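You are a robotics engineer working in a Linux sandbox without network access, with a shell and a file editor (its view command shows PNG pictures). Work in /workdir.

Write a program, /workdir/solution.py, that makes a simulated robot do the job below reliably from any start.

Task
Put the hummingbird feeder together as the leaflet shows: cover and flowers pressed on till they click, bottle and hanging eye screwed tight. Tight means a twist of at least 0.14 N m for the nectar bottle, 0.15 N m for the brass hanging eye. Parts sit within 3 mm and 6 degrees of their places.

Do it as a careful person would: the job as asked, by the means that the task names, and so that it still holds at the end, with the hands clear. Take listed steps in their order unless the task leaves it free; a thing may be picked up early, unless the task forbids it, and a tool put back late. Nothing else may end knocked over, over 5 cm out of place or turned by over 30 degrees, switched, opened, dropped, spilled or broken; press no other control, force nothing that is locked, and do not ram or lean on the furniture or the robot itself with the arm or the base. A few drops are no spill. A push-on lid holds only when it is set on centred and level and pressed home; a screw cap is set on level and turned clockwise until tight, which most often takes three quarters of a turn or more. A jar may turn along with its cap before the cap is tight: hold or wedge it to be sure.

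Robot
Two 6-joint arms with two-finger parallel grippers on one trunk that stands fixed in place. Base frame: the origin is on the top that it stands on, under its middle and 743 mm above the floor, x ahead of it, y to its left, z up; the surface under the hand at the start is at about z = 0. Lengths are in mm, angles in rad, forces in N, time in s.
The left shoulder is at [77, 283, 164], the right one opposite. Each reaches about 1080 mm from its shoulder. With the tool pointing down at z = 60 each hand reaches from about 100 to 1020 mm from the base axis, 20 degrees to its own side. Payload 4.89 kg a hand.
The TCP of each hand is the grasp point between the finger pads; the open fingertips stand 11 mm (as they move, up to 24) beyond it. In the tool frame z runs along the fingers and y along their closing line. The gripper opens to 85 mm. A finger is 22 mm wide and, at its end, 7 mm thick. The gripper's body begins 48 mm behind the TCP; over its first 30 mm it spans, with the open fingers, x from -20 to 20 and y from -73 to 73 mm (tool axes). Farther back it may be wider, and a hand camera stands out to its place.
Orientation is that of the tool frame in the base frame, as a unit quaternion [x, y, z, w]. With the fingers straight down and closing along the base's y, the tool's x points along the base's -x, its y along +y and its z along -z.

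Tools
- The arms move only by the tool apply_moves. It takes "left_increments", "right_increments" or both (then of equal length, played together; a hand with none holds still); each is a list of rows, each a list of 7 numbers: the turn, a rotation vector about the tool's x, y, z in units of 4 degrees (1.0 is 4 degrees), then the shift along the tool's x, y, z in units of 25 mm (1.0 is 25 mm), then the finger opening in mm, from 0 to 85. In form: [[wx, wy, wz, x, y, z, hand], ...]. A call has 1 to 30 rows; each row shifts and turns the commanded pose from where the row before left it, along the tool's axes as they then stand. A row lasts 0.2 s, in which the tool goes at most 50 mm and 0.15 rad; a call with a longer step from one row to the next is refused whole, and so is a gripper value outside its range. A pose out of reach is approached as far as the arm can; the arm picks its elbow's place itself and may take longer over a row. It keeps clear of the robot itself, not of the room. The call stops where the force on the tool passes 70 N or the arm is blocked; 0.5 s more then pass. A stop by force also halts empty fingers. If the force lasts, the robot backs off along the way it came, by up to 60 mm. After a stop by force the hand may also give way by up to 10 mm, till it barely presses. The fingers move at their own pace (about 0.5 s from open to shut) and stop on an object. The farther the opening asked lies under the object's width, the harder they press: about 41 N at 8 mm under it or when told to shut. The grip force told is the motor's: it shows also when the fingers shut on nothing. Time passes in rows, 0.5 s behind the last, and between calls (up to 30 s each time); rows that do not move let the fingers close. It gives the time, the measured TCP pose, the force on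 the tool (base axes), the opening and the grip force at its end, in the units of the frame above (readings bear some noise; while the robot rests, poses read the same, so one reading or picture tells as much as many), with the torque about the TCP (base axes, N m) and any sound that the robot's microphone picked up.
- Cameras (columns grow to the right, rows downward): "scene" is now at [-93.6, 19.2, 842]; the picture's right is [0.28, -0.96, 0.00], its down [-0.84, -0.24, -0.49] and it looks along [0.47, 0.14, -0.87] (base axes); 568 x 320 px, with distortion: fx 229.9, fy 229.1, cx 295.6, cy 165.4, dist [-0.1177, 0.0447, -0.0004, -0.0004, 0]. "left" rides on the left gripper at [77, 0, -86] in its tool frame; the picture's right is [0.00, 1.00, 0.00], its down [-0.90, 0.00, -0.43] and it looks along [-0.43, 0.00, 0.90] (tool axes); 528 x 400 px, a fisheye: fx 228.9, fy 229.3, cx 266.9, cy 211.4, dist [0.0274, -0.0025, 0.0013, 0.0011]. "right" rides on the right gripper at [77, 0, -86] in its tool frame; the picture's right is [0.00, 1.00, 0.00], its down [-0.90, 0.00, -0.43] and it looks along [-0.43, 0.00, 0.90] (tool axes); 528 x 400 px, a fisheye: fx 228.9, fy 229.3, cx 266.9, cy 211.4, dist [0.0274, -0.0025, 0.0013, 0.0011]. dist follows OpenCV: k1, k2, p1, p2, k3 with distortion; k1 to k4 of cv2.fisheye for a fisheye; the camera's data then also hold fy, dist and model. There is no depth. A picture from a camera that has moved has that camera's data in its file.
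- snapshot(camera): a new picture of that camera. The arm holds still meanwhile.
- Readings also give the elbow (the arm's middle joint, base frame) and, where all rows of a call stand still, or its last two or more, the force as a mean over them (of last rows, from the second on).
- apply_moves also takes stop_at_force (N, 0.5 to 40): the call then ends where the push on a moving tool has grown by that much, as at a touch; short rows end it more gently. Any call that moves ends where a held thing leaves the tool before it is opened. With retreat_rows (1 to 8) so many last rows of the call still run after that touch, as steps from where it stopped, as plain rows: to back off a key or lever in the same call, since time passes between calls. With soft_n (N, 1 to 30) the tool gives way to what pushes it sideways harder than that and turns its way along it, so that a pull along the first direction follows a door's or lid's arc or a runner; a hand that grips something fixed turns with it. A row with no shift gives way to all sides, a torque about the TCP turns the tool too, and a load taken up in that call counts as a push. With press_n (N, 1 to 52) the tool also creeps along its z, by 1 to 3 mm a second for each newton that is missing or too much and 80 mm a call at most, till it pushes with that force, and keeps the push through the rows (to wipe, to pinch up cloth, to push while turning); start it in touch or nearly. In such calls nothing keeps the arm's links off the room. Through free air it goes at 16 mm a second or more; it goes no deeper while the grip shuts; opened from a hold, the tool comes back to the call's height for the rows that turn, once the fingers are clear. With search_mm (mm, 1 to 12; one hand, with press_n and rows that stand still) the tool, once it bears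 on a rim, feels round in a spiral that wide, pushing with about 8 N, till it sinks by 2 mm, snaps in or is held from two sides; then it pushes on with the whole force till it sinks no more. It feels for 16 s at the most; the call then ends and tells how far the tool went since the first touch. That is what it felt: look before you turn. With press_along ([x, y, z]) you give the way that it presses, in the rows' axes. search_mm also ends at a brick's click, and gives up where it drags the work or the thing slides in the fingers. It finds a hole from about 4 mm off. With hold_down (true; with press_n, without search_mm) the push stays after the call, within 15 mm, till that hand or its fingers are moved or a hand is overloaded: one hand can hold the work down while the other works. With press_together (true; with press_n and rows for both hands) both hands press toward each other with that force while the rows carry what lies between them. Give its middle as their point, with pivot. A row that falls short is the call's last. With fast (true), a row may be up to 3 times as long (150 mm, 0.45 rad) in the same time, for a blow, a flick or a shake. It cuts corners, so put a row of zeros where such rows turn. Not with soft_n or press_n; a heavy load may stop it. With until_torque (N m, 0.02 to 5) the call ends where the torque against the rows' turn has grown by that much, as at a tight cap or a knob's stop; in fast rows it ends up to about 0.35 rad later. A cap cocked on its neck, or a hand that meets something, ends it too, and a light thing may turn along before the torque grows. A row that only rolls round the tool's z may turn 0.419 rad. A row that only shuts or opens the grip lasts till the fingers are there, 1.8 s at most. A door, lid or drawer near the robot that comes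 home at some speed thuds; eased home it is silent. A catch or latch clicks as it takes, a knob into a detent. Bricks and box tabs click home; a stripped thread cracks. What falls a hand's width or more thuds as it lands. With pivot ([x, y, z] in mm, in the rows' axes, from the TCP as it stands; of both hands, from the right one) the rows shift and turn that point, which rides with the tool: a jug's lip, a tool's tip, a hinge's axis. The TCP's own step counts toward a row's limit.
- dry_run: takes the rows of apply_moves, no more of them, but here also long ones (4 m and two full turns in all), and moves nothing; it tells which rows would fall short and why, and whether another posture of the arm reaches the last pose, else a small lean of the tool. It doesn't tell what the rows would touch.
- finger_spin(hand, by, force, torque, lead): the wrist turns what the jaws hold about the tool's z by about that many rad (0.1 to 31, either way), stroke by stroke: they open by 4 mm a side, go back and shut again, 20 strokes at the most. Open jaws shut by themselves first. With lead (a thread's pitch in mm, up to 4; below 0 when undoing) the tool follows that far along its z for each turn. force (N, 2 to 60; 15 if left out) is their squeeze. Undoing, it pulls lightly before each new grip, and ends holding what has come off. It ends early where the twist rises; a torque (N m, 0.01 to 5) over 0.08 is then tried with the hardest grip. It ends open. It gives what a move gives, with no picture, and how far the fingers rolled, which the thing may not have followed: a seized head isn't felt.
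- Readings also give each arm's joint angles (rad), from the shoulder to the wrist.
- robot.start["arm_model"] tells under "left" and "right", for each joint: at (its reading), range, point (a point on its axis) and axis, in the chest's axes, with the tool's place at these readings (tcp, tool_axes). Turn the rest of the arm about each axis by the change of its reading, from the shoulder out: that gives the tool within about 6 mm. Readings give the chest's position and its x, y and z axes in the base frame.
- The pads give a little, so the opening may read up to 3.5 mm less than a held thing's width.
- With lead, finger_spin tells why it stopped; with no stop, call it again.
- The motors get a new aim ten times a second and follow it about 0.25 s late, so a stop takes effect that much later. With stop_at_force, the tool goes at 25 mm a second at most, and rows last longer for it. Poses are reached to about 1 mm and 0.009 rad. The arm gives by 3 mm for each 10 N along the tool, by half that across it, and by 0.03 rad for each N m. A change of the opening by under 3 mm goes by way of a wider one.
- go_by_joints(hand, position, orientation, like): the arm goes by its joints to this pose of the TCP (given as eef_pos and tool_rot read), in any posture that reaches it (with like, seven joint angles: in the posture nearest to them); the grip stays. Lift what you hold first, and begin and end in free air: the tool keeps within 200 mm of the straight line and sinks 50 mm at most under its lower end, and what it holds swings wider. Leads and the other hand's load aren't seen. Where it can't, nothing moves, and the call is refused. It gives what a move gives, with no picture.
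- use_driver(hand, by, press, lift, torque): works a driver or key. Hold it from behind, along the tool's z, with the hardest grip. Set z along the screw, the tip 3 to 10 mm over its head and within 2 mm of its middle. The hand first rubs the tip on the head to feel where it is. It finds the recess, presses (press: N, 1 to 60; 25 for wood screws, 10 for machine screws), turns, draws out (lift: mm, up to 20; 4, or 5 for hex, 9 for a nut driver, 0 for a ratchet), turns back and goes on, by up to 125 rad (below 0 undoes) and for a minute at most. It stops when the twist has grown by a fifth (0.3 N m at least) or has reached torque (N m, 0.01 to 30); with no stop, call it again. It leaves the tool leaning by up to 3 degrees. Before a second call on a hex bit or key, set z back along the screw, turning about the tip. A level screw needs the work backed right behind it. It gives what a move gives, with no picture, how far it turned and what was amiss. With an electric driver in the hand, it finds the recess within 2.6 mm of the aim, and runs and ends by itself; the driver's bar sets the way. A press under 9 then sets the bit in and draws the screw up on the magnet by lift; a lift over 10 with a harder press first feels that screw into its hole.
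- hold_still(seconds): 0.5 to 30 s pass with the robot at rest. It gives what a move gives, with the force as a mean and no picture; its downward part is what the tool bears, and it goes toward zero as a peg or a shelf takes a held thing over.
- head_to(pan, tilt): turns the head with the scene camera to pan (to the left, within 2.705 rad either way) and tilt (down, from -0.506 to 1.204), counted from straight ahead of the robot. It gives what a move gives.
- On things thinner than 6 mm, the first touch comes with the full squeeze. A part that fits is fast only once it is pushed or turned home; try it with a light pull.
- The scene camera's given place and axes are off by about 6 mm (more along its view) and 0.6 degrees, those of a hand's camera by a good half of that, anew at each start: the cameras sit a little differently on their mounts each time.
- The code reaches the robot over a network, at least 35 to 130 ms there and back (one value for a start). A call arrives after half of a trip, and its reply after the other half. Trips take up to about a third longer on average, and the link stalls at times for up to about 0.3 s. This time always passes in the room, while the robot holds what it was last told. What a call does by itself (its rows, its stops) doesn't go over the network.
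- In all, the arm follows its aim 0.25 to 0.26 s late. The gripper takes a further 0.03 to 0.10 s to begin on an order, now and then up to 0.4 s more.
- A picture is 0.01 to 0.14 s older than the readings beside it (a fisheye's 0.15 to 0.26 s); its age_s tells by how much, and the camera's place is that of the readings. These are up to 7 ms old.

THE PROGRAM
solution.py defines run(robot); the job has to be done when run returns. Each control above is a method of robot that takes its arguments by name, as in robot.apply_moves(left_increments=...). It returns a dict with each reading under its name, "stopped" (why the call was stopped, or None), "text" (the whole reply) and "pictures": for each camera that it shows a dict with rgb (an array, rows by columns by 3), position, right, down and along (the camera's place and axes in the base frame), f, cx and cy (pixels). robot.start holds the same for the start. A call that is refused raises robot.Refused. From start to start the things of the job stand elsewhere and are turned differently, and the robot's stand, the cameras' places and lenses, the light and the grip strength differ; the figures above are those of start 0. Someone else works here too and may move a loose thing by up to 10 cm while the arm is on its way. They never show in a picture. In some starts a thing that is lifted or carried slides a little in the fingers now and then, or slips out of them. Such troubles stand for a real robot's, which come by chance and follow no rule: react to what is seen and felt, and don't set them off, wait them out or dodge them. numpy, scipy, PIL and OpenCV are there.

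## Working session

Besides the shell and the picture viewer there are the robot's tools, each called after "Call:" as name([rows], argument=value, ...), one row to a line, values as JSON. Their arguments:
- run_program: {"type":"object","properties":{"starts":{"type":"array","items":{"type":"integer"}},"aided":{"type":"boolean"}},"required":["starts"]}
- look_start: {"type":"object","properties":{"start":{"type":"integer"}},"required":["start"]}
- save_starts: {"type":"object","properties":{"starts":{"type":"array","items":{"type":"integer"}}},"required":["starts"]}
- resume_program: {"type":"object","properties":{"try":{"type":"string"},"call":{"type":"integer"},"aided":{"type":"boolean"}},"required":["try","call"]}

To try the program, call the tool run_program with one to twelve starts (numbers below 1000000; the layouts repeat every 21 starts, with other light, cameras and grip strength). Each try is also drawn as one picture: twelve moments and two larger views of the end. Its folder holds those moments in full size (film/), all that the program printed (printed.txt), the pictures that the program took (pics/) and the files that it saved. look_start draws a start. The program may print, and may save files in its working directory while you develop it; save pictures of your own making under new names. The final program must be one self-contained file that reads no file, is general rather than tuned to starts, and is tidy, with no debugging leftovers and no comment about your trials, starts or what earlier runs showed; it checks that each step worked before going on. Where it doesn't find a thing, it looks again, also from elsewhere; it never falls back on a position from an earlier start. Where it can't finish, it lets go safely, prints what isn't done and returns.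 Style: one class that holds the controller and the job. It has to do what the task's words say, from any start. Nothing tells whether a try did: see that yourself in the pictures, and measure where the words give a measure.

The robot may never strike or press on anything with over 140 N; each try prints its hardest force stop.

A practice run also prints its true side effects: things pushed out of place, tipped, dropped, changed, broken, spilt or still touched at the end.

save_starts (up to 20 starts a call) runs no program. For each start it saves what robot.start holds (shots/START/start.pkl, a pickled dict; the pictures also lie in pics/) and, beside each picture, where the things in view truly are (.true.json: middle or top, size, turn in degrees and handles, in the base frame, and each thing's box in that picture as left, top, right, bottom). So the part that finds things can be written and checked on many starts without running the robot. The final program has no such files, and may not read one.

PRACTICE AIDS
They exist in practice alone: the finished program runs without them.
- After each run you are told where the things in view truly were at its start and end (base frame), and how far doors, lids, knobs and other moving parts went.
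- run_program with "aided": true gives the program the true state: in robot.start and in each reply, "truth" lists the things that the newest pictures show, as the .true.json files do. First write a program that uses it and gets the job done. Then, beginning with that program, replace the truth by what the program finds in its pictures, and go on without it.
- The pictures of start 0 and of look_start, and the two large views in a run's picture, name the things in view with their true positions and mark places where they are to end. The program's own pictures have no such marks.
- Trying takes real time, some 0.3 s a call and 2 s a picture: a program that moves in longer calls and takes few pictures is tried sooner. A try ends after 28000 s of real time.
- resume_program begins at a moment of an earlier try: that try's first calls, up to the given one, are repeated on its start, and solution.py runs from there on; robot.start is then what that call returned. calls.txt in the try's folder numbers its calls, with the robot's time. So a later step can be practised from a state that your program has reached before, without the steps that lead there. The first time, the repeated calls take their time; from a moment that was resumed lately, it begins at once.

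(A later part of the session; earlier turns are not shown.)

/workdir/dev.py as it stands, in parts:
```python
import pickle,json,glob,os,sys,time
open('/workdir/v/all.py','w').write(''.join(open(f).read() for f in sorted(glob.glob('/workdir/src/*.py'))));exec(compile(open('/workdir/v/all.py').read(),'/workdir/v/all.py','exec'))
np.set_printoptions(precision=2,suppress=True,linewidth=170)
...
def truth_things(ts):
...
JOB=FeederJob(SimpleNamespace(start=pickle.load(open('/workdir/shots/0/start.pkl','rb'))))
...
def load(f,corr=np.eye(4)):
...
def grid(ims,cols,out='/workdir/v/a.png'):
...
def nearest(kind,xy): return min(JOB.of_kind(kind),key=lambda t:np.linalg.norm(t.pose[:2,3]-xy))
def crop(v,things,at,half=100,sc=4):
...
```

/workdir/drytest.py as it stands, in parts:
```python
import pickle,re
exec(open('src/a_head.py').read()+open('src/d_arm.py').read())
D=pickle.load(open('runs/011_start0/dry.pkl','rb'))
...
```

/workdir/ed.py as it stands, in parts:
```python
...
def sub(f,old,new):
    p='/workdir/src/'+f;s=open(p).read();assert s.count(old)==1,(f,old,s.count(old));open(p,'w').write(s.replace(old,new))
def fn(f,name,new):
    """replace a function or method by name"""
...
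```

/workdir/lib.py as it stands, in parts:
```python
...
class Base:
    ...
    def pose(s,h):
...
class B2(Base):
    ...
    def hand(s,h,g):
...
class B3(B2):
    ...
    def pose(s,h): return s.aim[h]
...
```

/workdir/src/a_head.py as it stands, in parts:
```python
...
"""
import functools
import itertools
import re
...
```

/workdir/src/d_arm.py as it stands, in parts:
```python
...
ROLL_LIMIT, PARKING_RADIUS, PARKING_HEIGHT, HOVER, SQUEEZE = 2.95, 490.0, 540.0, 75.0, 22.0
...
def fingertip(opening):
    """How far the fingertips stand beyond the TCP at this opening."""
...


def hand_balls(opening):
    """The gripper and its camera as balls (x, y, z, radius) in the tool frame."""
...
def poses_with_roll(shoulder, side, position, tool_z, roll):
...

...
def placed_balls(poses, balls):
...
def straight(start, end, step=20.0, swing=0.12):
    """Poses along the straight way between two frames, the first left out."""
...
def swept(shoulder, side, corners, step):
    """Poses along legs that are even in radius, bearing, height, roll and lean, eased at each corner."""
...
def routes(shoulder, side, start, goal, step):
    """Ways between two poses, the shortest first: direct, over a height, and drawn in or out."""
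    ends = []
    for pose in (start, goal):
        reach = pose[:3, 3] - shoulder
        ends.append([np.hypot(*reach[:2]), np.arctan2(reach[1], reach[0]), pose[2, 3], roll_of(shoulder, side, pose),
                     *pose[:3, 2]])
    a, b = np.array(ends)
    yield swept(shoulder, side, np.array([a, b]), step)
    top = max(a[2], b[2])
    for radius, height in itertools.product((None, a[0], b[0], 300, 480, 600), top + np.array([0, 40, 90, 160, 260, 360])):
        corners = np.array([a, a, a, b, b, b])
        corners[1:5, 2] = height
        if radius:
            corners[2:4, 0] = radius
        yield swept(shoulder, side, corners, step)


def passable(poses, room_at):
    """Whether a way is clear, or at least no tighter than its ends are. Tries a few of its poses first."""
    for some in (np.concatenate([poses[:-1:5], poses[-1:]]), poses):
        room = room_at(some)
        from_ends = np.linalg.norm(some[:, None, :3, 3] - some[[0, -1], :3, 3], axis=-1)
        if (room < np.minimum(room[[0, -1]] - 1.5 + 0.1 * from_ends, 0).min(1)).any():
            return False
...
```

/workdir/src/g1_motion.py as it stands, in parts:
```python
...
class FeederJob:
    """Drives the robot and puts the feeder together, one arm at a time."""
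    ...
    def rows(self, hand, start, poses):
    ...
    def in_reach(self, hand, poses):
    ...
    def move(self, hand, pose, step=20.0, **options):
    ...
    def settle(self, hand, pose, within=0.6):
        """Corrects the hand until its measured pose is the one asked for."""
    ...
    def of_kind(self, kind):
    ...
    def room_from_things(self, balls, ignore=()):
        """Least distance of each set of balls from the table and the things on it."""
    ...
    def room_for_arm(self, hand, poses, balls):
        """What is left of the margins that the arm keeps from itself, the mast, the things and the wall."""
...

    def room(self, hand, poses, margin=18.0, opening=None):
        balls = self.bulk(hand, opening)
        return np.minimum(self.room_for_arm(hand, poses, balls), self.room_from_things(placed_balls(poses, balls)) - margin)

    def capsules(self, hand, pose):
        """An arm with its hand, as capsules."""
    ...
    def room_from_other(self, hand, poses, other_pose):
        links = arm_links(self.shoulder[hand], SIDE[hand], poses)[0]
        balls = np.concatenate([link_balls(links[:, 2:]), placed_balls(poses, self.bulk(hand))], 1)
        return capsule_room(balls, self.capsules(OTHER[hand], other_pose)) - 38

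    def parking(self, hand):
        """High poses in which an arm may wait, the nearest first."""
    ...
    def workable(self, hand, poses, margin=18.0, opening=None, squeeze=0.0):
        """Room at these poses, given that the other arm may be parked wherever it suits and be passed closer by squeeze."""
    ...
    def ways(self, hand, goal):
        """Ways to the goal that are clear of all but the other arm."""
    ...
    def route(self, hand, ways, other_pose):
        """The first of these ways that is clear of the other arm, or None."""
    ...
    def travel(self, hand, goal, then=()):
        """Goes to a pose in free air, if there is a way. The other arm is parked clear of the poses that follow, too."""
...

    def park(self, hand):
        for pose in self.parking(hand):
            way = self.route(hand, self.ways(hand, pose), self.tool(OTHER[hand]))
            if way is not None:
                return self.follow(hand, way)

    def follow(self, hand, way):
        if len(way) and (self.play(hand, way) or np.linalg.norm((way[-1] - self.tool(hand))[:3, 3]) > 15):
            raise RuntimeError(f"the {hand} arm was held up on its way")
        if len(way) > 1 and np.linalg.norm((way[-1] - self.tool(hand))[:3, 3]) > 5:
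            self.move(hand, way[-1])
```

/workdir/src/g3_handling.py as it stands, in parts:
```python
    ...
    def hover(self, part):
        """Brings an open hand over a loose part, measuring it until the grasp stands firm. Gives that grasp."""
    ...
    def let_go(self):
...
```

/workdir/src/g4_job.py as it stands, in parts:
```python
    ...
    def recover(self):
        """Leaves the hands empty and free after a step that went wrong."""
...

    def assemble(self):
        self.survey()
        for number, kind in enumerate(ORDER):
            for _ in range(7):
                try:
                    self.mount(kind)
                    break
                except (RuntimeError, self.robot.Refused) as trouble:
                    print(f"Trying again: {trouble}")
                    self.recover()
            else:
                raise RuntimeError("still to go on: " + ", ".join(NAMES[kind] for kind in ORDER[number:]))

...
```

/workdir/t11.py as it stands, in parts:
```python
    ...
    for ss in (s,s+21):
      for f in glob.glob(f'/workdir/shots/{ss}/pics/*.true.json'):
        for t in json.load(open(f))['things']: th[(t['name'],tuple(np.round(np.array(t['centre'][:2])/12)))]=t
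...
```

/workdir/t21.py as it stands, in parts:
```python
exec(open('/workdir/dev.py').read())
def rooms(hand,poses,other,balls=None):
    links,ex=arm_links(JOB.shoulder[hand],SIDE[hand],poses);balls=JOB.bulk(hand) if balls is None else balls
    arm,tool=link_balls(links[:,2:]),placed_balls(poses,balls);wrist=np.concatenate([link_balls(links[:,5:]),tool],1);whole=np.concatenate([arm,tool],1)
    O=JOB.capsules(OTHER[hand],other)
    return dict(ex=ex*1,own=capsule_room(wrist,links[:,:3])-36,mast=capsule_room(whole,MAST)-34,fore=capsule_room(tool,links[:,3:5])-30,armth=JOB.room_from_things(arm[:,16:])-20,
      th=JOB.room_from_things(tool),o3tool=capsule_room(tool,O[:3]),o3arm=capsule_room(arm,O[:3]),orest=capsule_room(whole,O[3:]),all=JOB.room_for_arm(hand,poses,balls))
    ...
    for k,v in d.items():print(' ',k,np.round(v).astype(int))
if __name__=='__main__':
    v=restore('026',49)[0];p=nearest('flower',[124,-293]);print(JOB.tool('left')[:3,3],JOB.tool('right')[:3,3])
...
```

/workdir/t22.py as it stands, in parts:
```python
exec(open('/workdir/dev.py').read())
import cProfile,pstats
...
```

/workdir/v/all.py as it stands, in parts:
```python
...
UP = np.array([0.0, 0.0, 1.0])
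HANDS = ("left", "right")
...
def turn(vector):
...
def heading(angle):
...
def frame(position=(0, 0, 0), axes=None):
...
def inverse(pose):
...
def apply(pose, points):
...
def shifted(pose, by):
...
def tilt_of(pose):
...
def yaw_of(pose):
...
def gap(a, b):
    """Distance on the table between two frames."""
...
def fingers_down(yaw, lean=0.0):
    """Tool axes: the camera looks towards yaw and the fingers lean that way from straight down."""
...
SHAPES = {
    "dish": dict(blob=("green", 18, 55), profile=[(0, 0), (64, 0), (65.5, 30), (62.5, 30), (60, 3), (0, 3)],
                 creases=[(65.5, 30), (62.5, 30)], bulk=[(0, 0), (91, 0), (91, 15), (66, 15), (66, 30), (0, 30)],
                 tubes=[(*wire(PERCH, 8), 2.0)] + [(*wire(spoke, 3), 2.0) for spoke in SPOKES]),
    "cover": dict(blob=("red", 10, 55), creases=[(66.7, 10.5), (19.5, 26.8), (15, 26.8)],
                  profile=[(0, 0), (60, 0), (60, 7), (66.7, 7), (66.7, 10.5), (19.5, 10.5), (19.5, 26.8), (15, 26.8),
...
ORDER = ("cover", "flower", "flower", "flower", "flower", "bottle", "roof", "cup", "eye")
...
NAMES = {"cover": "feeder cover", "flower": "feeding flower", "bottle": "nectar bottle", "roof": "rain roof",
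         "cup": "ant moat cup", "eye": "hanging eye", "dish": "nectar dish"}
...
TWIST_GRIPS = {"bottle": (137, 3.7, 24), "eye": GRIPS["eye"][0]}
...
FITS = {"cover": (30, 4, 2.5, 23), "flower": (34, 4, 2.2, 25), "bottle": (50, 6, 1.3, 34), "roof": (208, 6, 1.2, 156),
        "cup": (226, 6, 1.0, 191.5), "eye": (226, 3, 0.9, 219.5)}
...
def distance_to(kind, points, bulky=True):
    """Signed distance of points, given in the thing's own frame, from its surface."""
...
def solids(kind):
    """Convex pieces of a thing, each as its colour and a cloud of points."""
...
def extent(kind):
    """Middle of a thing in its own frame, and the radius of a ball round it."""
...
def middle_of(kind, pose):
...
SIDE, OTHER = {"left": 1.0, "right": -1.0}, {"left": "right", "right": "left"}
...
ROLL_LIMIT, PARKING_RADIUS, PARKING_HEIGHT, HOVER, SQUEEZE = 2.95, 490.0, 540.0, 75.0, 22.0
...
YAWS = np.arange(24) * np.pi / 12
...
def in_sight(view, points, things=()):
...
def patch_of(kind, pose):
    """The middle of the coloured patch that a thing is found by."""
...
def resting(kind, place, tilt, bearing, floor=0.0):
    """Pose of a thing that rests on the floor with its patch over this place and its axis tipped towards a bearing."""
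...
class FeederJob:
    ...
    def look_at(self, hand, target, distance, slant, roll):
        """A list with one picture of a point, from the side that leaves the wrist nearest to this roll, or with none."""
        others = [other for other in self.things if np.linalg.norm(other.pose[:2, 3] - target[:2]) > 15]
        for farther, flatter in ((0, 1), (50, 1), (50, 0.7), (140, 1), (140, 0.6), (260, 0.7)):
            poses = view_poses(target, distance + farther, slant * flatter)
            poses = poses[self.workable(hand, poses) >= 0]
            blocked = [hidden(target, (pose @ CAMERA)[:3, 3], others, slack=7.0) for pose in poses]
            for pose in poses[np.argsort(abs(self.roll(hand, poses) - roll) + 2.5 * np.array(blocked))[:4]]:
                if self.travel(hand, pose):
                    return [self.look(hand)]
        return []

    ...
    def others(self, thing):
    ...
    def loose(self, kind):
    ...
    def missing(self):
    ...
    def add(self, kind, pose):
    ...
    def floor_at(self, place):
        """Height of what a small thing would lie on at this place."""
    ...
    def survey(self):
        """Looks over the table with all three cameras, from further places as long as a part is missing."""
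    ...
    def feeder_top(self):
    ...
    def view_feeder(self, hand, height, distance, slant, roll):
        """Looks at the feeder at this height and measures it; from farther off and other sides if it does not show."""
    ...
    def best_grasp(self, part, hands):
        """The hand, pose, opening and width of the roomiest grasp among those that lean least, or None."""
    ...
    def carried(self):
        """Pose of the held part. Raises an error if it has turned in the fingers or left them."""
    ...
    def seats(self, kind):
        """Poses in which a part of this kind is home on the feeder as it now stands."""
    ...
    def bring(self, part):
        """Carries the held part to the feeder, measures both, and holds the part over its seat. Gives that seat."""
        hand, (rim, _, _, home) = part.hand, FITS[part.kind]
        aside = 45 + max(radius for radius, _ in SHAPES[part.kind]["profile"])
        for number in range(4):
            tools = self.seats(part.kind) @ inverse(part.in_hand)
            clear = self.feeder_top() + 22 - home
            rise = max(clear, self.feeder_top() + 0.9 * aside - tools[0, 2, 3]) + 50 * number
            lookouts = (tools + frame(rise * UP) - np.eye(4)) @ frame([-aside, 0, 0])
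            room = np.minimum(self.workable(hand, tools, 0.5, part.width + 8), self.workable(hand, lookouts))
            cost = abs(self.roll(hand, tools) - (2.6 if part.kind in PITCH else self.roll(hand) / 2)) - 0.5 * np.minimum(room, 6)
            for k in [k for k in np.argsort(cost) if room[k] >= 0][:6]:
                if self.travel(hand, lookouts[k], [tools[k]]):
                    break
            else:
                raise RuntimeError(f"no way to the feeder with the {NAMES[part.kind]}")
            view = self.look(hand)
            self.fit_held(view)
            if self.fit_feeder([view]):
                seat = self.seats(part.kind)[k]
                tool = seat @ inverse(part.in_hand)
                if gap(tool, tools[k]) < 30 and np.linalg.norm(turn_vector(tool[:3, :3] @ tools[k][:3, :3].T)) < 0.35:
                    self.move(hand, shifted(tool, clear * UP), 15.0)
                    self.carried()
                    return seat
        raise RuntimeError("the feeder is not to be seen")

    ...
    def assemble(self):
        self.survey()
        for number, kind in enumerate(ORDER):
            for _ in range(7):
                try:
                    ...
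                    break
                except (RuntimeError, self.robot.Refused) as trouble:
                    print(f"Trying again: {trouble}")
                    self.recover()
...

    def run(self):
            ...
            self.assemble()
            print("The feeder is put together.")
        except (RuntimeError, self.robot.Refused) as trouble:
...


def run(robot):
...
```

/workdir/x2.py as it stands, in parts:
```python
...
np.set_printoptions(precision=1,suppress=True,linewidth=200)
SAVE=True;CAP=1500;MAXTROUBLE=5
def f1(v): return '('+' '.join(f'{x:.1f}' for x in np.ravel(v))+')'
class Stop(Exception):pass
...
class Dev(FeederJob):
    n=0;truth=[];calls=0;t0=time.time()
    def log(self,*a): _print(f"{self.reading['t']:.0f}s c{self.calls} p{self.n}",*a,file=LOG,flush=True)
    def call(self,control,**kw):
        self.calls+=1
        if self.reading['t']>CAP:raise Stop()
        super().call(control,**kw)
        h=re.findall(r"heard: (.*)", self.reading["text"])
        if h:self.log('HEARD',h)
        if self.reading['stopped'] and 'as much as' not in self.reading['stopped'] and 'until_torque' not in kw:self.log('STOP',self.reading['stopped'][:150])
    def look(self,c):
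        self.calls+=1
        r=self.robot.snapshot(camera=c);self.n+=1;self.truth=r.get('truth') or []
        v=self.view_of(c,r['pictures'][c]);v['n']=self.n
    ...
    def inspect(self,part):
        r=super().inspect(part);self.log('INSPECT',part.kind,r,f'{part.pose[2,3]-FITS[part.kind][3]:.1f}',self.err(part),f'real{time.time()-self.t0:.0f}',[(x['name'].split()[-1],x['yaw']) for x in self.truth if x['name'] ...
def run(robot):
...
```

```bash
cd /workdir; cat > t23.py <<'E'
exec(open('/workdir/dev.py').read())
for s in (35,39):
    d=f'/workdir/runs/021_start{s}';JOB.things=[];JOB.feeder=[];V=[load(f) for f in sorted(glob.glob(d+'/*survey*.pkl'))]
    JOB.identify(V,False);print(s,[(t.pose[:2,3],np.degrees(yaw_of(t.pose))) for t in JOB.of_kind('leaflet')],JOB.missing())
E
python3 t23.py
cat > fake.py <<'E'
# kinematic stand-in: planning only.  fake.py starts...
exec(open('/workdir/dev.py').read())
import traceback
LEAF={5:(621,471,-92),13:(630,440,-92),14:(-140,170,45),15:(-199,92,54),18:(-150,120,45)}
exec(open('/workdir/v/leaf.py').read()) if os.path.exists('/workdir/v/leaf.py') else 0
def layout(s):
    th={}
    for ss in (s%21,s%21+21):
      for f in glob.glob(f'/workdir/shots/{ss}/pics/*.true.json'):
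        for t in json.load(open(f))['things']: th[(t['name'],tuple(np.round(np.array(t['centre'][:2])/12)))]=t
    out=[]
    for t in truth_things(th.values()):
        if t['tilt']>10:
            tl=min(SHAPES[t['kind']]['tipped'],key=lambda a:abs(a-np.radians(t['tilt'])));t['pose']=resting(t['kind'],t['centre'],tl,yaw_of(t['pose']))
        if all(gap(p,t['pose'])>9 or k!=t['kind'] for k,p in out):out.append((t['kind'],t['pose']))
    if s%21==4 and 'block' not in dict(out):out.append(('block',frame([205,-165,0],turn(UP*-np.pi/2))))
    if 'leaflet' not in dict(out):x,y,a=LEAF[s%21];out.append(('leaflet',frame([x,y,0],turn(UP*np.radians(a)))))
    return out
class R:
    class Refused(Exception):pass
    def dry_run(self,**k):return {'text':'ok'}
class Fake(FeederJob):
    def __init__(self,s):
        r=R();r.start=pickle.load(open(f'/workdir/shots/{s%42}/start.pkl','rb'));super().__init__(r)
        self.T={h:FeederJob.tool(self,h) for h in HANDS};self.W=dict.fromkeys(HANDS,85.);self.L=layout(s);self.t=0;self.out=[];self.reading={'stopped':None};self.minroom=99;self.rng=np.random.default_rng(s);self.intrude=s>=42
    def tool(self,h):return self.T[h]
    def width(self,h):return self.W[h]
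    def call(self,c,**k):self.t+=1
    def play(self,h,poses,**o):
        self.T[h]=poses[-1];self.t+=.2*len(poses)+.6*(1+len(poses)//30);return False
    def fingers(self,h,o):self.W[h]=self.command[h]=o;self.t+=1
    def shut(self,h,w):self.W[h]=w;self.command[h]=0;self.t+=2
    def look(self,c):return dict(hand=c,tool=self.T.get(c))
    def identify(self,views,tipped):
        if not self.things:
            for k,p in self.L:self.add(k,p)
    def shows(self,*a):return 1
    def refine(self,*a):return 1
    def recognise(self,*a):return True
    def fit_feeder(self,v):return True
    def fit_held(self,v):pass
    def calibrate(self,hand):
        if hand in self.calibrated:return
        side,height=np.sign(self.roll(hand)) or 1.0,min(self.feeder_top()/2,60)
        for distance, slant, roll in ((200, 0.45, 2.4), (270, 0.75, 0.8), (200, 0.45, -0.8), (230, 0.6, -2.4)):self.view_feeder(hand,height,distance+2*(height-15),slant,side*roll)
        self.calibrated.add(hand)
    def grip(self,part,hand,grasp,*a):
        super().grip(part,hand,grasp,*a);l=np.degrees(np.pi-tilt_of(grasp));self.out.append(part.kind[:2]+hand[0].upper()+(f'{l:.0f}' if l>1 else ''))
    def lower(self,pose,force,step):
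        return super().lower(shifted(pose,5*UP),force,step)
    def put_down(self):
        p=self.held;super().put_down();tl=tilt_of(p.pose)
        if tl>.3:p.pose=resting(p.kind,patch_of(p.kind,p.pose),min(SHAPES[p.kind]['tipped'],key=lambda a:abs(a-tl)),np.arctan2(p.pose[1,2],p.pose[0,2]))
        self.out.append(f'>({p.pose[0,3]:.0f},{p.pose[1,3]:.0f})')
    def feel_in(self,part,seat):self.T[part.hand]=seat@inverse(part.in_hand);self.carried();self.t+=12
    def press(self,part):self.sounds.append('snap')
    def screw(self,part):
        h=part.hand;rolls=np.linspace(-2.8,2.8,12);height,depth,width=TWIST_GRIPS[part.kind]
        pos=part.pose[:3,3]+(height-depth+fingertip(width))*UP
        P=poses_with_roll(self.shoulder[h],SIDE[h],np.tile(pos,(12,1)),np.tile(-UP,(12,1)),rolls)
        part.in_hand=inverse(P[0])@part.pose;self.T[h]=P[0]
        r=min(self.room_for_arm(h,P,hand_balls(42)).min(),self.room_from_other(h,P,self.T[OTHER[h]]).min())
        if r<0:self.out.append(f'!SCREWROOM{r:.0f}')
        self.t+=50 if part.kind=='bottle' else 100;return True
    def inspect(self,part):
        self.feeder.append(part);part.pose=min(self.seats(part.kind),key=lambda q:gap(q,part.pose)) if part.kind=='cover' else part.pose
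        self.view_feeder(part.hand,middle_of(part.kind,part.pose)[2],170+extent(part.kind)[1],0.8,self.roll(part.hand)/2);return True
    def mount(self,kind):
        if self.intrude and self.rng.random()<.35:
            t=self.loose(kind)[0] if self.rng.random()<.8 or len(self.feeder)>1 else self.feeder[0]
            for _ in range(50):
                q=shifted(t.pose,heading(self.rng.uniform(0,7))*self.rng.uniform(40,100));r=np.max(np.array(SHAPES[t.kind].get('bulk',SHAPES[t.kind]['profile']))[:,0])
                if min(distance_to(o.kind,apply(inverse(o.pose),q[:3,3]+12*UP)) for o in self.others(t))>r+8 and np.hypot(*q[:2,3])>r+55 and min(np.hypot(*(q[:3,3]-self.shoulder[h])[:2]) for h in HANDS)>r+85:
                    t.pose=q;self.out.append(f'~{t.kind[:2]}({q[0,3]:.0f},{q[1,3]:.0f})');break
        super().mount(kind)
_print=print
def print(*a):
    if 'put together' not in a[0]:J.out.append('['+a[0].replace('Trying again: ','')+']')
    if time.time()-t0>200:raise TimeoutError
if __name__=='__main__':
  for s in map(int,sys.argv[1:]):
    J=Fake(s);t0=time.time()
    try:J.run()
    except TimeoutError:J.out.append('TIMEOUT')
    except Exception:J.out.append(traceback.format_exc()[-600:])
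    _print(s,f't{J.t:.0f} cpu{time.time()-t0:.0f}',' '.join(J.out),flush=True)
E
export OMP_NUM_THREADS=1 OPENBLAS_NUM_THREADS=1; timeout 400 python3 fake.py 0 4
```

```text
35 [(array([-181.82,  190.66]), np.float64(56.145915590261644))] []
39 [(array([-200.18,  188.99]), np.float64(47.86478897565412))] []
0 t628 cpu15 coR flR flR flR flL boR roR11 >(300,320) roR cuR eyR
4 t422 cpu24 coR flR34 >(107,166) flR flR43 >(117,163) [no room to grip the feeding flower] flL flR23 >(313,-95) flR [no room to grip the feeding flower] [no room to grip the feeding flower] [no room to grip the feeding flower] [no room to grip the feeding flower] [no room to grip the feeding flower] [no room to grip the feeding flower] [no room to grip the feeding flower] [Not done: still to go on: feeding flower, nectar bottle, rain roof, ant moat cup, hanging eye]
```

```bash
cd /workdir; echo "LEAF.update({14:(-182,191,56),18:(-200,189,48)})" > v/leaf.py; python3 - <<'E'
exec(open('ed.py').read())
f='g3_handling.py'
fn(f,'put_down','''
    def free_spots(self, part):
        """Places round the feeder where the held part could be set down, the ones that are easy to get at first."""
        middle, size = extent(part.kind)
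        spots = np.vstack([self.feeder[0].pose[:3, 3] + radius * heading(YAWS) for radius in (150, 185, 220)])
        space = np.min([distance_to(thing.kind, apply(inverse(thing.pose), spots + 12 * UP)) for thing in self.others(part)], 0)
        space -= min(size, 72)
        spots, space = spots[space > 12], space[space > 12]
        over = [frame(spot + (2 * middle[2] + 20) * UP, fingers_down(yaw, lean)) for spot in spots for yaw in YAWS[::3] for lean in (0, 0.7)]
        handy = (self.workable(part.hand, np.reshape(over, (-1, 4, 4)), -50.0, 60.0) > 5).reshape(-1, 16).mean(1)
        return spots[np.argsort(np.linalg.norm(spots - part.pose[:3, 3], axis=1) - 6 * np.minimum(space, 70) - 1200 * handy)]

    def put_down(self):
        """Sets the held part on a free spot near the feeder, upright or as near to it as the hand can turn it."""
        part, hand = self.held, self.held.hand
        self.fit_held(self.look(hand))
        lean = np.arctan2(-part.in_hand[0, 2], -part.in_hand[2, 2])
        lean = lean if abs(lean) < 1.15 else 0.8 * np.sign(lean)
        for spot in self.free_spots(part)[:10]:
            poses = []
            for yaw in YAWS:
                axes = fingers_down(yaw, lean) @ part.in_hand[:3, :3]
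                lowest = min((cloud @ axes[2]).min() for _, cloud in solids(part.kind))
                poses.append(frame([*(spot - axes @ extent(part.kind)[0])[:2], -lowest], axes))
            tools = np.array(poses) @ inverse(part.in_hand)
            raised = [tools + frame(8 * UP) - np.eye(4), tools + frame(40 * UP) - np.eye(4), tools @ frame(-HOVER * UP)]
            room = np.min([self.workable(hand, each, 3.0, part.opening) for each in raised], axis=0)
            for k in [k for k in np.argsort(abs(self.roll(hand, tools) - self.roll(hand))) if room[k] >= 0][:6:3]:
                if self.travel(hand, raised[1][k], [tools[k]]):
                    self.move(hand, raised[0][k], 8.0, stop_at_force=4.0)
                    self.settle(hand, raised[0][k])
                    self.lower(shifted(poses[k], -5 * UP), 2.5, 0.7)
                    return self.let_go()
        raise RuntimeError(f"no free spot for the {NAMES[part.kind]}")
''')
E
export OMP_NUM_THREADS=1 OPENBLAS_NUM_THREADS=1; python3 -c "exec(open('dev.py').read())"; (timeout 560 python3 fake.py 4 1 2 3 5 6 7 8 9 10 > v/f1.txt 2>&1 &) ; sleep 2; timeout 560 python3 fake.py 11 12 13 14 15 16 17 18 19 20 > v/f2.txt 2>&1; sleep 10; cat v/f1.txt v/f2.txt
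```

```text
4 t781 cpu40 coR flR34 >(107,166) flR flR43 >(443,-15) flR44 >(451,-22) flR flL flR23 >(451,-22) flR boR roR11 >(128,226) roR cuR eyR
1 t676 cpu21 coR flR flR44 >(431,82) flR flR flR boR roL cuR11 >(438,139) cuR eyL
2 t638 cpu19 coR flR flR flR flR boR roL cuR23 >(302,365) cuR eyR
3 t635 cpu20 coR flR flR flR flR11 >(170,124) flR boR roL cuR eyR
5 t522 cpu39 coR flR flR flR flR boR roL cuR23 >(267,377) cuR [no room to grip the hanging eye] [no room to grip the hanging eye] [no room to grip the hanging eye] [no room to grip the hanging eye] [no room to grip the hanging eye] [no room to grip the hanging eye] [no room to grip the hanging eye] [Not done: still to go on: hanging eye]
6 t681 cpu19 coR flR flR flR flR boR roL11 >(474,301) roR cuR11 >(520,-46) cuR eyR
7 t708 cpu21 coR flR flR44 >(462,-21) flR flR25 >(462,-21) flR flR boR roL cuR23 >(462,-21) cuR eyL
8 t685 cpu24 coR flR flR flR flL boR roL cuR [no way to the hanging eye] [no way to the hanging eye] eyL11 >(162,198) eyR11 >(261,255) eyL
9 t698 cpu24 coR flR flR flR flR25 >(481,-7) flR boR roL [no way to the ant moat cup] cuL23 >(325,369) cuR eyR
10 t704 cpu27 coR11 >(277,397) coR flR flR flR flR boR roL cuR11 >(490,28) cuR eyR [no way to the feeder with the hanging eye] >(490,28) eyR
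11 t631 cpu19 coR flR flR flR flR boR roL cuR34 >(337,304) cuR eyR
12 t618 cpu15 coR flR flR flR flR boR roL cuL eyR
13 t644 cpu22 coR flR flR flR flR boR roL cuR34 >(274,364) cuR eyL
14 t451 cpu206 coR flR flR11 >(363,-70) flR flR flR boR roR [no way to the feeder with the rain roof] [While setting a part down: no free spot for the rain roof] [While setting a part down: no free spot for the rain roof] [While setting a part down: no free spot for the rain roof] roR [no way to the feeder with the rain roof] [While setting a part down: no free spot for the rain roof] [While setting a part down: no free spot for the rain roof] [While setting a part down: no free spot for the rain roof] roR [no way to the feeder with the rain roof] [While setting a part down: no free spot for the rain roof] [While setting a part down: no free spot for the rain roof] [While setting a part down: no free spot for the rain roof] roR [no way to the feeder with the rain roof] [While setting a part down: no free spot for the rain roof] TIMEOUT
15 t633 cpu35 coR [no way to the feeder with the feeder cover] >(104,-126) coR flR flR flR flR boR roR cuR [the hanging eye had to be searched for] [the hanging eye had to be searched for] [the hanging eye had to be searched for] [the hanging eye had to be searched for] [the hanging eye had to be searched for] [the hanging eye had to be searched for] [the hanging eye had to be searched for] [Not done: still to go on: hanging eye]
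16 t279 cpu17 coR flR flR flR [no room to grip the feeding flower] [no room to grip the feeding flower] [no room to grip the feeding flower] [no room to grip the feeding flower] [no room to grip the feeding flower] [no room to grip the feeding flower] [no room to grip the feeding flower] [Not done: still to go on: feeding flower, nectar bottle, rain roof, ant moat cup, hanging eye]
17 t651 cpu18 coR flR flR flR flR boR roL11 >(359,371) roR cuR eyL
18 t595 cpu16 coR [no way to the feeder with the feeder cover] >(395,-127) coR flR flR flR flR boR roR cuR eyR
19 t645 cpu17 coR flR flR flR flR boR roL cuL34 >(317,390) cuR eyL
20 t607 cpu19 coR flR flR flR flR boR roL cuR eyR
```

```bash
cd /workdir; cat > t24.py <<'E'
exec(open('/workdir/dev.py').read())
d='/workdir/runs/021_start37';V=[load(f) for f in sorted(glob.glob(d+'/*survey*.pkl'))]
JOB.things=[];JOB.identify(V,False);p=nearest('flower',[258,-159]);print(p.pose[:3,3]);print(JOB.recognise(p,V,20),p.pose,np.degrees(np.arctan2(p.pose[1,2],p.pose[0,2])))
print([(t.pose[:2,3],np.degrees(yaw_of(t.pose))) for t in JOB.of_kind('block')])
V=sorted([v for v in V if in_sight(v,patch_of('flower',p.pose)[None])[0]],key=lambda v:np.linalg.norm(v['pose'][:3,3]-p.pose[:3,3]))[:3]
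grid([crop(v,[],[258,-159,10],150,6) for v in V]+[crop(v,[('flower',p.pose)],[258,-159,10],150,6) for v in V],3)
JOB.feeder=JOB.of_kind('dish');c=JOB.best_grasp(p,list(HANDS));print(c)
E
python3 t24.py
```

```text
[ 254.77 -162.25    0.  ]
True [[   0.8     0.03   -0.6   262.99]
 [  -0.6     0.04   -0.8  -153.17]
 [   0.      1.      0.05   12.32]
 [   0.      0.      0.      1.  ]] -126.75218608229433
[(array([334.25, -60.65]), np.float64(-94.1767570969289))]
['left', array([[   0.56,    0.8 ,    0.21,  250.03],
       [   0.75,   -0.6 ,    0.28, -170.53],
       [   0.35,    0.  ,   -0.94,   30.84],
       [   0.  ,    0.  ,    0.  ,    1.  ]]), 42, 27]
```

View /workdir/v/a.png

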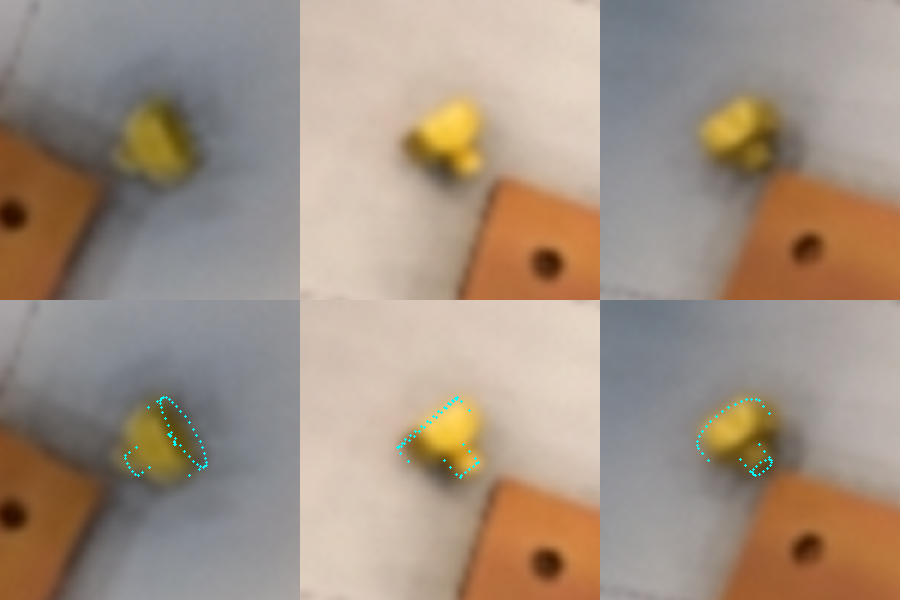

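```bash
cd /workdir; sed -i "s/resting(t\['kind'\],t\['centre'\],tl,yaw_of(t\['pose'\]))/resting(t['kind'],t['centre'],tl,yaw_of(t['pose'])+1.7)/" fake.py; cat > t25.py <<'E'
import sys;args=sys.argv[1:];__name__='x'
exec(open('/workdir/fake.py').read())
src=open('/workdir/t21.py').read();exec(src[src.index('def rooms'):src.index('def show')].replace('JOB','J'))
class Done(Exception):pass
class F(Fake):
    def travel(self,hand,goal,then=()):
        r=super().travel(hand,goal,then)
        if not r:
            def desc(p):
                q=p[:3,3]-self.shoulder[hand];return f'xyz{p[:3,3].round()} r{np.hypot(*q[:2]):.0f} b{np.arctan2(q[1],q[0]):.2f} roll{self.roll(hand,p):.1f} lean{np.pi-tilt_of(p):.2f}'
            _print(' '.join(self.out),'\n FAIL',hand,self.held and self.held.kind,desc(self.tool(hand)),'->',desc(goal),'other',self.tool(OTHER[hand])[:3,3].round())
            _print(' parkings',[round(self.room_from_other(hand,np.array([goal,*then]),q).min()) for q in self.parking(OTHER[hand])],'ways',len(list(self.ways(hand,goal))))
            for n,poses in enumerate(routes(self.shoulder[hand],SIDE[hand],self.tool(hand),goal,25)):
                if n in(0,4,10,22,28):
                    d=rooms(hand,poses,self.parking(OTHER[hand])[0]);d['th']-=18;d['ex']=d['ex']*2.-1;k=np.minimum(d['all'],d['th']).argmin()
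                    _print('  ',n,{a:(round(v.min()),int(v.argmin())) for a,v in d.items() if v.min()<0 and a[0]!='o' or a=='own' and v.min()<0},len(poses),'ends',d['all'][[0,-1]].round())
            raise Done
        return r
for s in map(int,args):
    J=F(s);t0=time.time()
    try:J.run()
    except Done:pass
E
export OMP_NUM_THREADS=1 OPENBLAS_NUM_THREADS=1; timeout 500 python3 t25.py 14 15 18 10 8 9
```

```text
coR 
 FAIL right cover xyz[153. -80. 103.] r353 b1.30 roll0.9 lean0.00 -> xyz[230. 230. 131.] r672 b1.32 roll0.7 lean0.00 other [550. 420. 540.]
 parkings [-17, -32, 40] ways 0
   0 {'mast': (-15, 4), 'all': (-15, 4)} 18 ends [-4. 73.]
   4 {'mast': (-8, 2), 'all': (-8, 2)} 38 ends [-4. 73.]
   10 {'mast': (-8, 2), 'all': (-8, 2)} 44 ends [-4. 73.]
   22 {'mast': (-8, 2), 'all': (-8, 2)} 53 ends [-4. 73.]
   28 {'mast': (-8, 2), 'all': (-8, 2)} 48 ends [-4. 73.]
coR 
 FAIL right cover xyz[  78. -121.  103.] r300 b1.51 roll0.0 lean0.00 -> xyz[304. 133. 131.] r604 b1.16 roll0.2 lean0.00 other [550. 420. 540.]
 parkings [84, 67, 134] ways 0
   0 {'mast': (-45, 6), 'all': (-45, 6)} 19 ends [-3. 86.]
   4 {'mast': (-8, 2), 'all': (-8, 2)} 40 ends [-3. 86.]
   10 {'mast': (-8, 2), 'all': (-8, 2)} 46 ends [-3. 86.]
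   22 {'mast': (-8, 2), 'all': (-8, 2)} 51 ends [-3. 86.]
   28 {'mast': (-8, 2), 'all': (-8, 2)} 53 ends [-3. 86.]
coR 
 FAIL right cover xyz[  95. -106.  103.] r316 b1.46 roll0.3 lean0.00 -> xyz[270. 136. 131.] r595 b1.21 roll0.3 lean0.00 other [550. 420. 540.]
 parkings [58, 48, 108] ways 0
   0 {'mast': (-42, 5), 'all': (-42, 5)} 17 ends [-13.  83.]
   4 {'mast': (-18, 2), 'all': (-18, 2)} 38 ends [-13.  83.]
   10 {'mast': (-18, 2), 'all': (-18, 2)} 44 ends [-13.  83.]
   22 {'mast': (-18, 2), 'all': (-18, 2)} 49 ends [-13.  83.]
   28 {'mast': (-18, 2), 'all': (-18, 2)} 48 ends [-13.  83.]
coR11 >(277,397) coR flR flR flR flR boR roL cuR11 >(490,28) cuR eyR 
 FAIL right eye xyz[387. 339. 109.] r826 b1.16 roll-1.0 lean0.00 -> xyz[280. 168. 290.] r628 b1.21 roll2.4 lean0.00 other [501. 207. 540.]
 parkings [33, 53, 49, 74, 128] ways 0
   0 {'th': (-18, 15)} 32 ends [57. 99.]
   4 {'ex': (-1, 9), 'all': (-1000, 9)} 59 ends [57. 99.]
   10 {'ex': (-1, 9), 'all': (-1000, 9)} 72 ends [57. 99.]
   22 {'ex': (-1, 9), 'all': (-1000, 9)} 102 ends [57. 99.]
   28 {'ex': (-1, 9), 'all': (-1000, 9)} 88 ends [57. 99.]
coR flR flR flR flL boR roL cuR 
 FAIL right None xyz[194. 250. 101.] r684 b1.37 roll-0.1 lean0.36 -> xyz[211. 280. 117.] r716 b1.36 roll0.4 lean0.00 other [191. 892. 540.]
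 parkings [-25, -82, -90, -56, 6] ways 30
   0 {} 10 ends [15. 56.]
   4 {} 31 ends [15. 56.]
   10 {} 36 ends [15. 56.]
   22 {} 70 ends [15. 56.]
   28 {} 56 ends [15. 56.]
coR flR flR flR flL25 >(481,-7) flR boR roL 
 FAIL right None xyz[174. 292.  94.] r721 b1.41 roll0.1 lean0.36 -> xyz[217. 335. 104.] r771 b1.37 roll2.3 lean0.40 other [191. 892. 540.]
 parkings [-86, -99, -79, -25, 14] ways 18
   0 {} 22 ends [43. 41.]
   4 {} 43 ends [43. 41.]
   10 {} 49 ends [43. 41.]
   22 {} 88 ends [43. 41.]
   28 {} 71 ends [43. 41.]
```

```bash
cd /workdir; python3 - <<'E'
exec(open('ed.py').read())
f='g1_motion.py'
fn(f,'bulk','''
    def bulk(self, hand, opening=None, leeway=0.0):
        """The hand and what it holds, the latter less some leeway, or else the bare hand at this opening, as balls."""
        balls = hand_balls(opening or min(self.width(hand), 85))
        if self.held and self.held.hand == hand and not opening:
            points = apply(self.held.in_hand, np.vstack([cloud[::2] for _, cloud in solids(self.held.kind)[:8]]))
            balls = np.vstack([balls, np.column_stack([points, np.full(len(points), -leeway)])])
        return balls
''')
fn(f,'room','''
    def room(self, hand, poses, margin=18.0, opening=None):
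        return np.minimum(self.room_for_arm(hand, poses, self.bulk(hand, opening, 18.0)),
                          self.room_from_things(placed_balls(poses, self.bulk(hand, opening))) - margin)
''')
sub(f,"placed_balls(poses, self.bulk(hand))], 1)","placed_balls(poses, self.bulk(hand, leeway=6.0))], 1)")
fn(f,'travel','''
    def travel(self, hand, goal, then=(), make_way=True):
        """Goes to a pose in free air, if there is a way. The other arm is parked clear of the poses that follow, too."""
        other, ends, in_its_way = OTHER[hand], np.array([goal, *then]), False
        places = [(min(self.room_from_other(hand, ends, pose).min(), 0), pose) for pose in self.parking(other)]
        places = sorted([place for place in places if place[0] >= -SQUEEZE], key=lambda place: -place[0])
        for (_, waiting), ways in zip(places, itertools.tee(self.ways(hand, goal), len(places))):
            way = self.route(hand, ways, waiting)
            parked = np.linalg.norm((waiting - self.tool(other))[:3, 3]) < 15
            way_out = [] if parked or way is None else self.route(other, self.ways(other, waiting), self.tool(hand))
            if way is not None and way_out is not None:
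                self.follow(other, way_out)
                self.follow(hand, way)
                return True
            in_its_way |= not parked
        return make_way and in_its_way and self.park(hand) and self.travel(hand, goal, then, False)
''')
fn(f,'park','''
    def park(self, hand):
        """Takes an arm to a waiting pose. Tells whether it had to move for that."""
        for pose in self.parking(hand):
            way = self.route(hand, self.ways(hand, pose), self.tool(OTHER[hand]))
            if way is not None:
                self.follow(hand, way)
                return len(way) > 5
        return False
''')
sub('d_arm.py','''    """Ways between two poses, the shortest first: direct, over a height, and drawn in or out."""''','''    """Ways between two poses, the shortest first: direct, over a height, drawn in or out, and by corners picked at random."""''')
sub('d_arm.py','''            corners[2:4, 0] = radius
        yield swept(shoulder, side, corners, step)
''','''            corners[2:4, 0] = radius
        yield swept(shoulder, side, corners, step)
    random = np.random.default_rng(0)
    for _ in range(160):
        corners = np.array([a, a, a, b, b, b])
        corners[1:5, :4] += random.normal(size=(4, 4)) * np.outer([1, 2, 2, 1], [25, 0.08, 15, 0.3]) + [0, 0, 25, 0]
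        corners[2:4, 0] = random.uniform(220, 600)
        corners[2:4, 2] = random.uniform(min(a[2], b[2]), top + 300)
        yield swept(shoulder, side, corners, step)
''')
sub('a_head.py','import functools\n','import contextlib\nimport functools\n')
f='g3_handling.py'
sub(f,'''    def free_spots(self, part):''','''    @contextlib.contextmanager
    def as_if_finished(self):
        """Meanwhile the feeder counts as standing at its full height."""
        things, foot = self.things, self.feeder[0].pose
        self.things = [thing for thing in things if thing.kind != "bottle"]
        self.things += [SimpleNamespace(kind=kind, pose=shifted(foot, FITS[kind][3] * UP)) for kind in ("bottle", "roof", "cup")]
        try:
            yield
        finally:
            self.things = things

    def free_spots(self, part):''')
sub(f,'''        handy = (self.workable(part.hand, np.reshape(over, (-1, 4, 4)), -50.0, 60.0) > 5).reshape(-1, 16).mean(1)
''','''        with self.as_if_finished():
            handy = (self.workable(part.hand, np.reshape(over, (-1, 4, 4)), 0.0, 60.0) > 5).reshape(-1, 16).mean(1)
''')
sub(f,"(2 * middle[2] + 20) * UP","(2 * middle[2] + 40) * UP")
fn(f,'fetch','''
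    def pick_up(self, part):
        """Grips a loose part, lifts it clear and draws back the way the hand came."""
        try:
            self.grip(part, *self.hover(part))
            raised = shifted(self.tool(part.hand), (12 + self.floor_at(part.pose[:3, 3])) * UP)
            self.play(part.hand, [*straight(self.tool(part.hand), raised, 6.0), *straight(raised, raised @ frame(-55 * UP), 12.0)])
            self.carried()
        except RuntimeError:
            part.tries += 1
            raise

    def set_out(self, kind):
        """Moves a part to a handy spot if it will be hard to get at once the feeder stands tall."""
        for part in self.loose(kind):
            with self.as_if_finished():
                choice = self.best_grasp(part, HANDS)
            if not choice or tilt_of(choice[1]) < 3.1:
                self.pick_up(part)
                self.put_down()

    def fetch(self, kind):
        """Ends with a part of this kind hanging straight in the fingers. Sets it down first if it cannot be held so."""
        if not self.loose(kind):
            self.survey()
        if not self.loose(kind):
            raise RuntimeError(f"no {NAMES[kind]} was found")
        part = min(self.loose(kind), key=lambda part: (part.tries, gap(part.pose, self.feeder[0].pose)))
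        for _ in range(5):
            self.pick_up(part)
            if part.in_hand[2, 2] < -0.99 and tilt_of(part.pose) < 0.15:
                return part
            self.put_down()
        part.tries += 1
        raise RuntimeError(f"the {NAMES[kind]} does not stay upright")
''')
fn('g4_job.py','assemble','''
    def attempt(self, step, kind, times):
        """Tries a step until it works. Tells whether it did."""
        for _ in range(times):
            try:
                step(kind)
                return True
            except (RuntimeError, self.robot.Refused) as trouble:
                print(f"Trying again: {trouble}")
                self.recover()
        return False

    def assemble(self):
        self.survey()
        for number, kind in enumerate(ORDER):
            for later in ORDER[number + 1:] if kind == "bottle" else ():
                self.attempt(self.set_out, later, 3)
            if not self.attempt(self.mount, kind, 8):
                raise RuntimeError("still to go on: " + ", ".join(NAMES[kind] for kind in ORDER[number:]))
''')
E
export OMP_NUM_THREADS=1 OPENBLAS_NUM_THREADS=1; (timeout 560 python3 fake.py 5 8 9 10 4 > v/f1.txt 2>&1 &) ; sleep 2; timeout 560 python3 fake.py 14 15 16 18 > v/f2.txt 2>&1; sleep 10; cat v/f1.txt v/f2.txt
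```

```text
5 t710 cpu27 coR flR flR flR flR cuR23 >(267,377) eyR23 >(458,47) boR roL cuR eyR
8 t619 cpu32 coR flR flR flR flL boR roL cuR eyR
9 t700 cpu30 coR flR flR flR flL25 >(516,39) flR cuR23 >(481,-7) boR roL cuR eyR
10 t665 cpu20 coR11 >(277,397) coR flR flR flR flR cuR11 >(121,127) boR roL cuR eyR
14 t653 cpu21 coR flR flR11 >(409,-35) flR flR flR cuR23 >(363,-70) eyR34 >(196,-92) boR roR cuR eyR
15 t604 cpu14 coR flR flR flR flR eyR34 >(370,-161) boR roR cuR eyR
16 t703 cpu52 coR flR flR flR flL32 >(450,106) flR roL11 >(328,367) boR roR cuR eyR
18 t578 cpu13 coR flR flR flR flR boR roR cuR eyR
```

```bash
cd /workdir; python3 - <<'E'
exec(open('ed.py').read())
f='g1_motion.py'
fn(f,'travel','''
    def travel(self, hand, goal, then=(), make_way=True):
        """Goes to a pose in free air, if there is a way. The other arm is parked clear of the poses that follow, too."""
        other, ends = OTHER[hand], np.array([goal, *then])
        places = [(min(self.room_from_other(hand, ends, pose).min(), 0), pose) for pose in self.parking(other)]
        places = sorted([place for place in places if place[0] >= -SQUEEZE], key=lambda place: -place[0])
        any_way, *copies = itertools.tee(self.ways(hand, goal), len(places) + 1)
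        for (_, waiting), ways in zip(places, copies):
            way = self.route(hand, ways, waiting)
            parked = np.linalg.norm((waiting - self.tool(other))[:3, 3]) < 15
            way_out = [] if parked or way is None else self.route(other, self.ways(other, waiting), self.tool(hand))
            if way is not None and way_out is not None:
                self.follow(other, way_out)
                self.follow(hand, way)
                return True
        only_crowded = make_way and bool(places) and next(any_way, None) is not None
        return only_crowded and self.park(hand) and self.travel(hand, goal, then, False)
''')
sub('g2_seeing.py','''2.5 * np.array(blocked))[:4]]:''','''2.5 * np.array(blocked))[:6:3]]:''')
sub('g4_job.py','''if room[k] >= 0][:6]:''','''if room[k] >= 0][:4]:''')
E
python3 - <<'E'
s=open('/workdir/x2.py').read()
s=s.replace('''f"{self.reading['t']:.0f}s c{self.calls} p{self.n}"''','''f"{self.reading['t']:.0f}s r{time.time()-self.t0:.0f} c{self.calls} p{self.n}"''')
s=s.replace("if self.reading['t']>CAP:raise Stop()","if self.reading['t']>CAP or time.time()-self.t0>2300:raise Stop()")
s=s.replace("        if h:self.log('HEARD',h)\n","        if h:self.log('HEARD',h)\n        for l in self.reading['text'].split('\\n'):\n            if re.search('leant|short|slid|touch|brush',l) and 'as much as' not in l:self.log('NOTE',l[:160])\n")
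s=s.replace("    def calibrate(self,hand):","    def in_reach(self,hand,poses):\n        self.calls+=1;r=self.robot.dry_run(**self.rows(hand,self.tool(hand),poses))['text']\n        if 'fall short' in r:self.log('DRY',r[:250])\n        return 'fall short' not in r\n    def calibrate(self,hand):")
s=s.replace("f'real{time.time()-self.t0:.0f}',","")
s=s.replace("MAXTROUBLE=5","MAXTROUBLE=7")
open('/workdir/x2.py','w').write(s)
E
export OMP_NUM_THREADS=1 OPENBLAS_NUM_THREADS=1; python3 -c "exec(open('dev.py').read())"; timeout 200 python3 fake.py 25 && ./build.sh x2.py x4.py; cp -r src /tmp/src_bg; sed "s#/workdir/dev.py#/tmp/dev_bg.py#" fake.py > /tmp/fake_bg.py; sed "s#/workdir/v/all.py#/tmp/all_bg.py#g; s#/workdir/src/#/tmp/src_bg/#" dev.py > /tmp/dev_bg.py; (nohup nice python3 /tmp/fake_bg.py $(seq 0 20) $(seq 42 83) > v/f1.txt 2>&1 &)
```

```text
25 t429 cpu32 coR flR34 >(451,-22) flR flR43 >(341,-148) [no room to grip the feeding flower] flL flR23 >(451,-22) flR [no room to grip the feeding flower] [no room to grip the feeding flower] [no room to grip the feeding flower] [no room to grip the feeding flower] [no room to grip the feeding flower] [no room to grip the feeding flower] [no room to grip the feeding flower] [no room to grip the feeding flower] [Not done: still to go on: feeding flower, nectar bottle, rain roof, ant moat cup, hanging eye]
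```

Call:
run_program(starts=[25], aided=true)

```text
start 25: the program ran to its end; ended at 1501 s after 755 calls; force stops 0; side effects: none; picture: runs/028_start25/film.png
truly, at the start (base frame, mm): nectar dish middle [238.0, 35.0, 15.0], turned -87.0 degrees; copper rain roof middle [211.0, 450.0, 18.0], turned 171.0 degrees; ant moat cup middle [318.0, 315.0, 14.0], turned -141.0 degrees; feeder cover middle [159.0, 260.0, 14.0], turned -102.0 degrees; feeding flower middle [98.0, -183.0, 10.0], turned -146.0 degrees; feeding flower middle [95.0, -50.0, 10.0], turned -170.0 degrees; feeding flower middle [78.0, -208.0, 10.0], turned -102.0 degrees; nectar bottle middle [410.0, -139.0, 96.0], turned -172.0 degrees; brass hanging eye middle [310.0, 205.0, 23.0], turned -93.0 degrees; leaflet middle [504.0, 352.0, 133.0], turned -86.0 degrees
truly, at the end (base frame, mm): nectar dish middle [239.0, 36.0, 15.0], turned -88.0 degrees; copper rain roof middle [211.0, 450.0, 18.0], turned 171.0 degrees; ant moat cup middle [318.0, 315.0, 14.0], turned -141.0 degrees; feeder cover middle [239.0, 36.0, 37.0], turned -88.0 degrees; feeding flower middle [285.0, 38.0, 36.0], turned -150.0 degrees; feeding flower middle [350.0, -154.0, 10.0], turned 9.0 degrees; feeding flower middle [238.0, 82.0, 36.0], turned -168.0 degrees; feeding flower middle [241.0, -10.0, 36.0], turned -70.0 degrees; nectar bottle middle [410.0, -139.0, 96.0], turned -172.0 degrees; brass hanging eye middle [310.0, 205.0, 23.0], turned -93.0 degrees; drying block middle [205.0, -165.0, 10.0], turned -90.0 degrees
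Trying again: the feeding flower does not stay upright
Trying again: the feeding flower does not stay upright
Trying again: the feeding flower does not stay upright
Trying again: the feeding flower does not stay upright
Trying again: the feeding flower does not stay upright
Trying again: the feeding flower does not stay upright
capped
```

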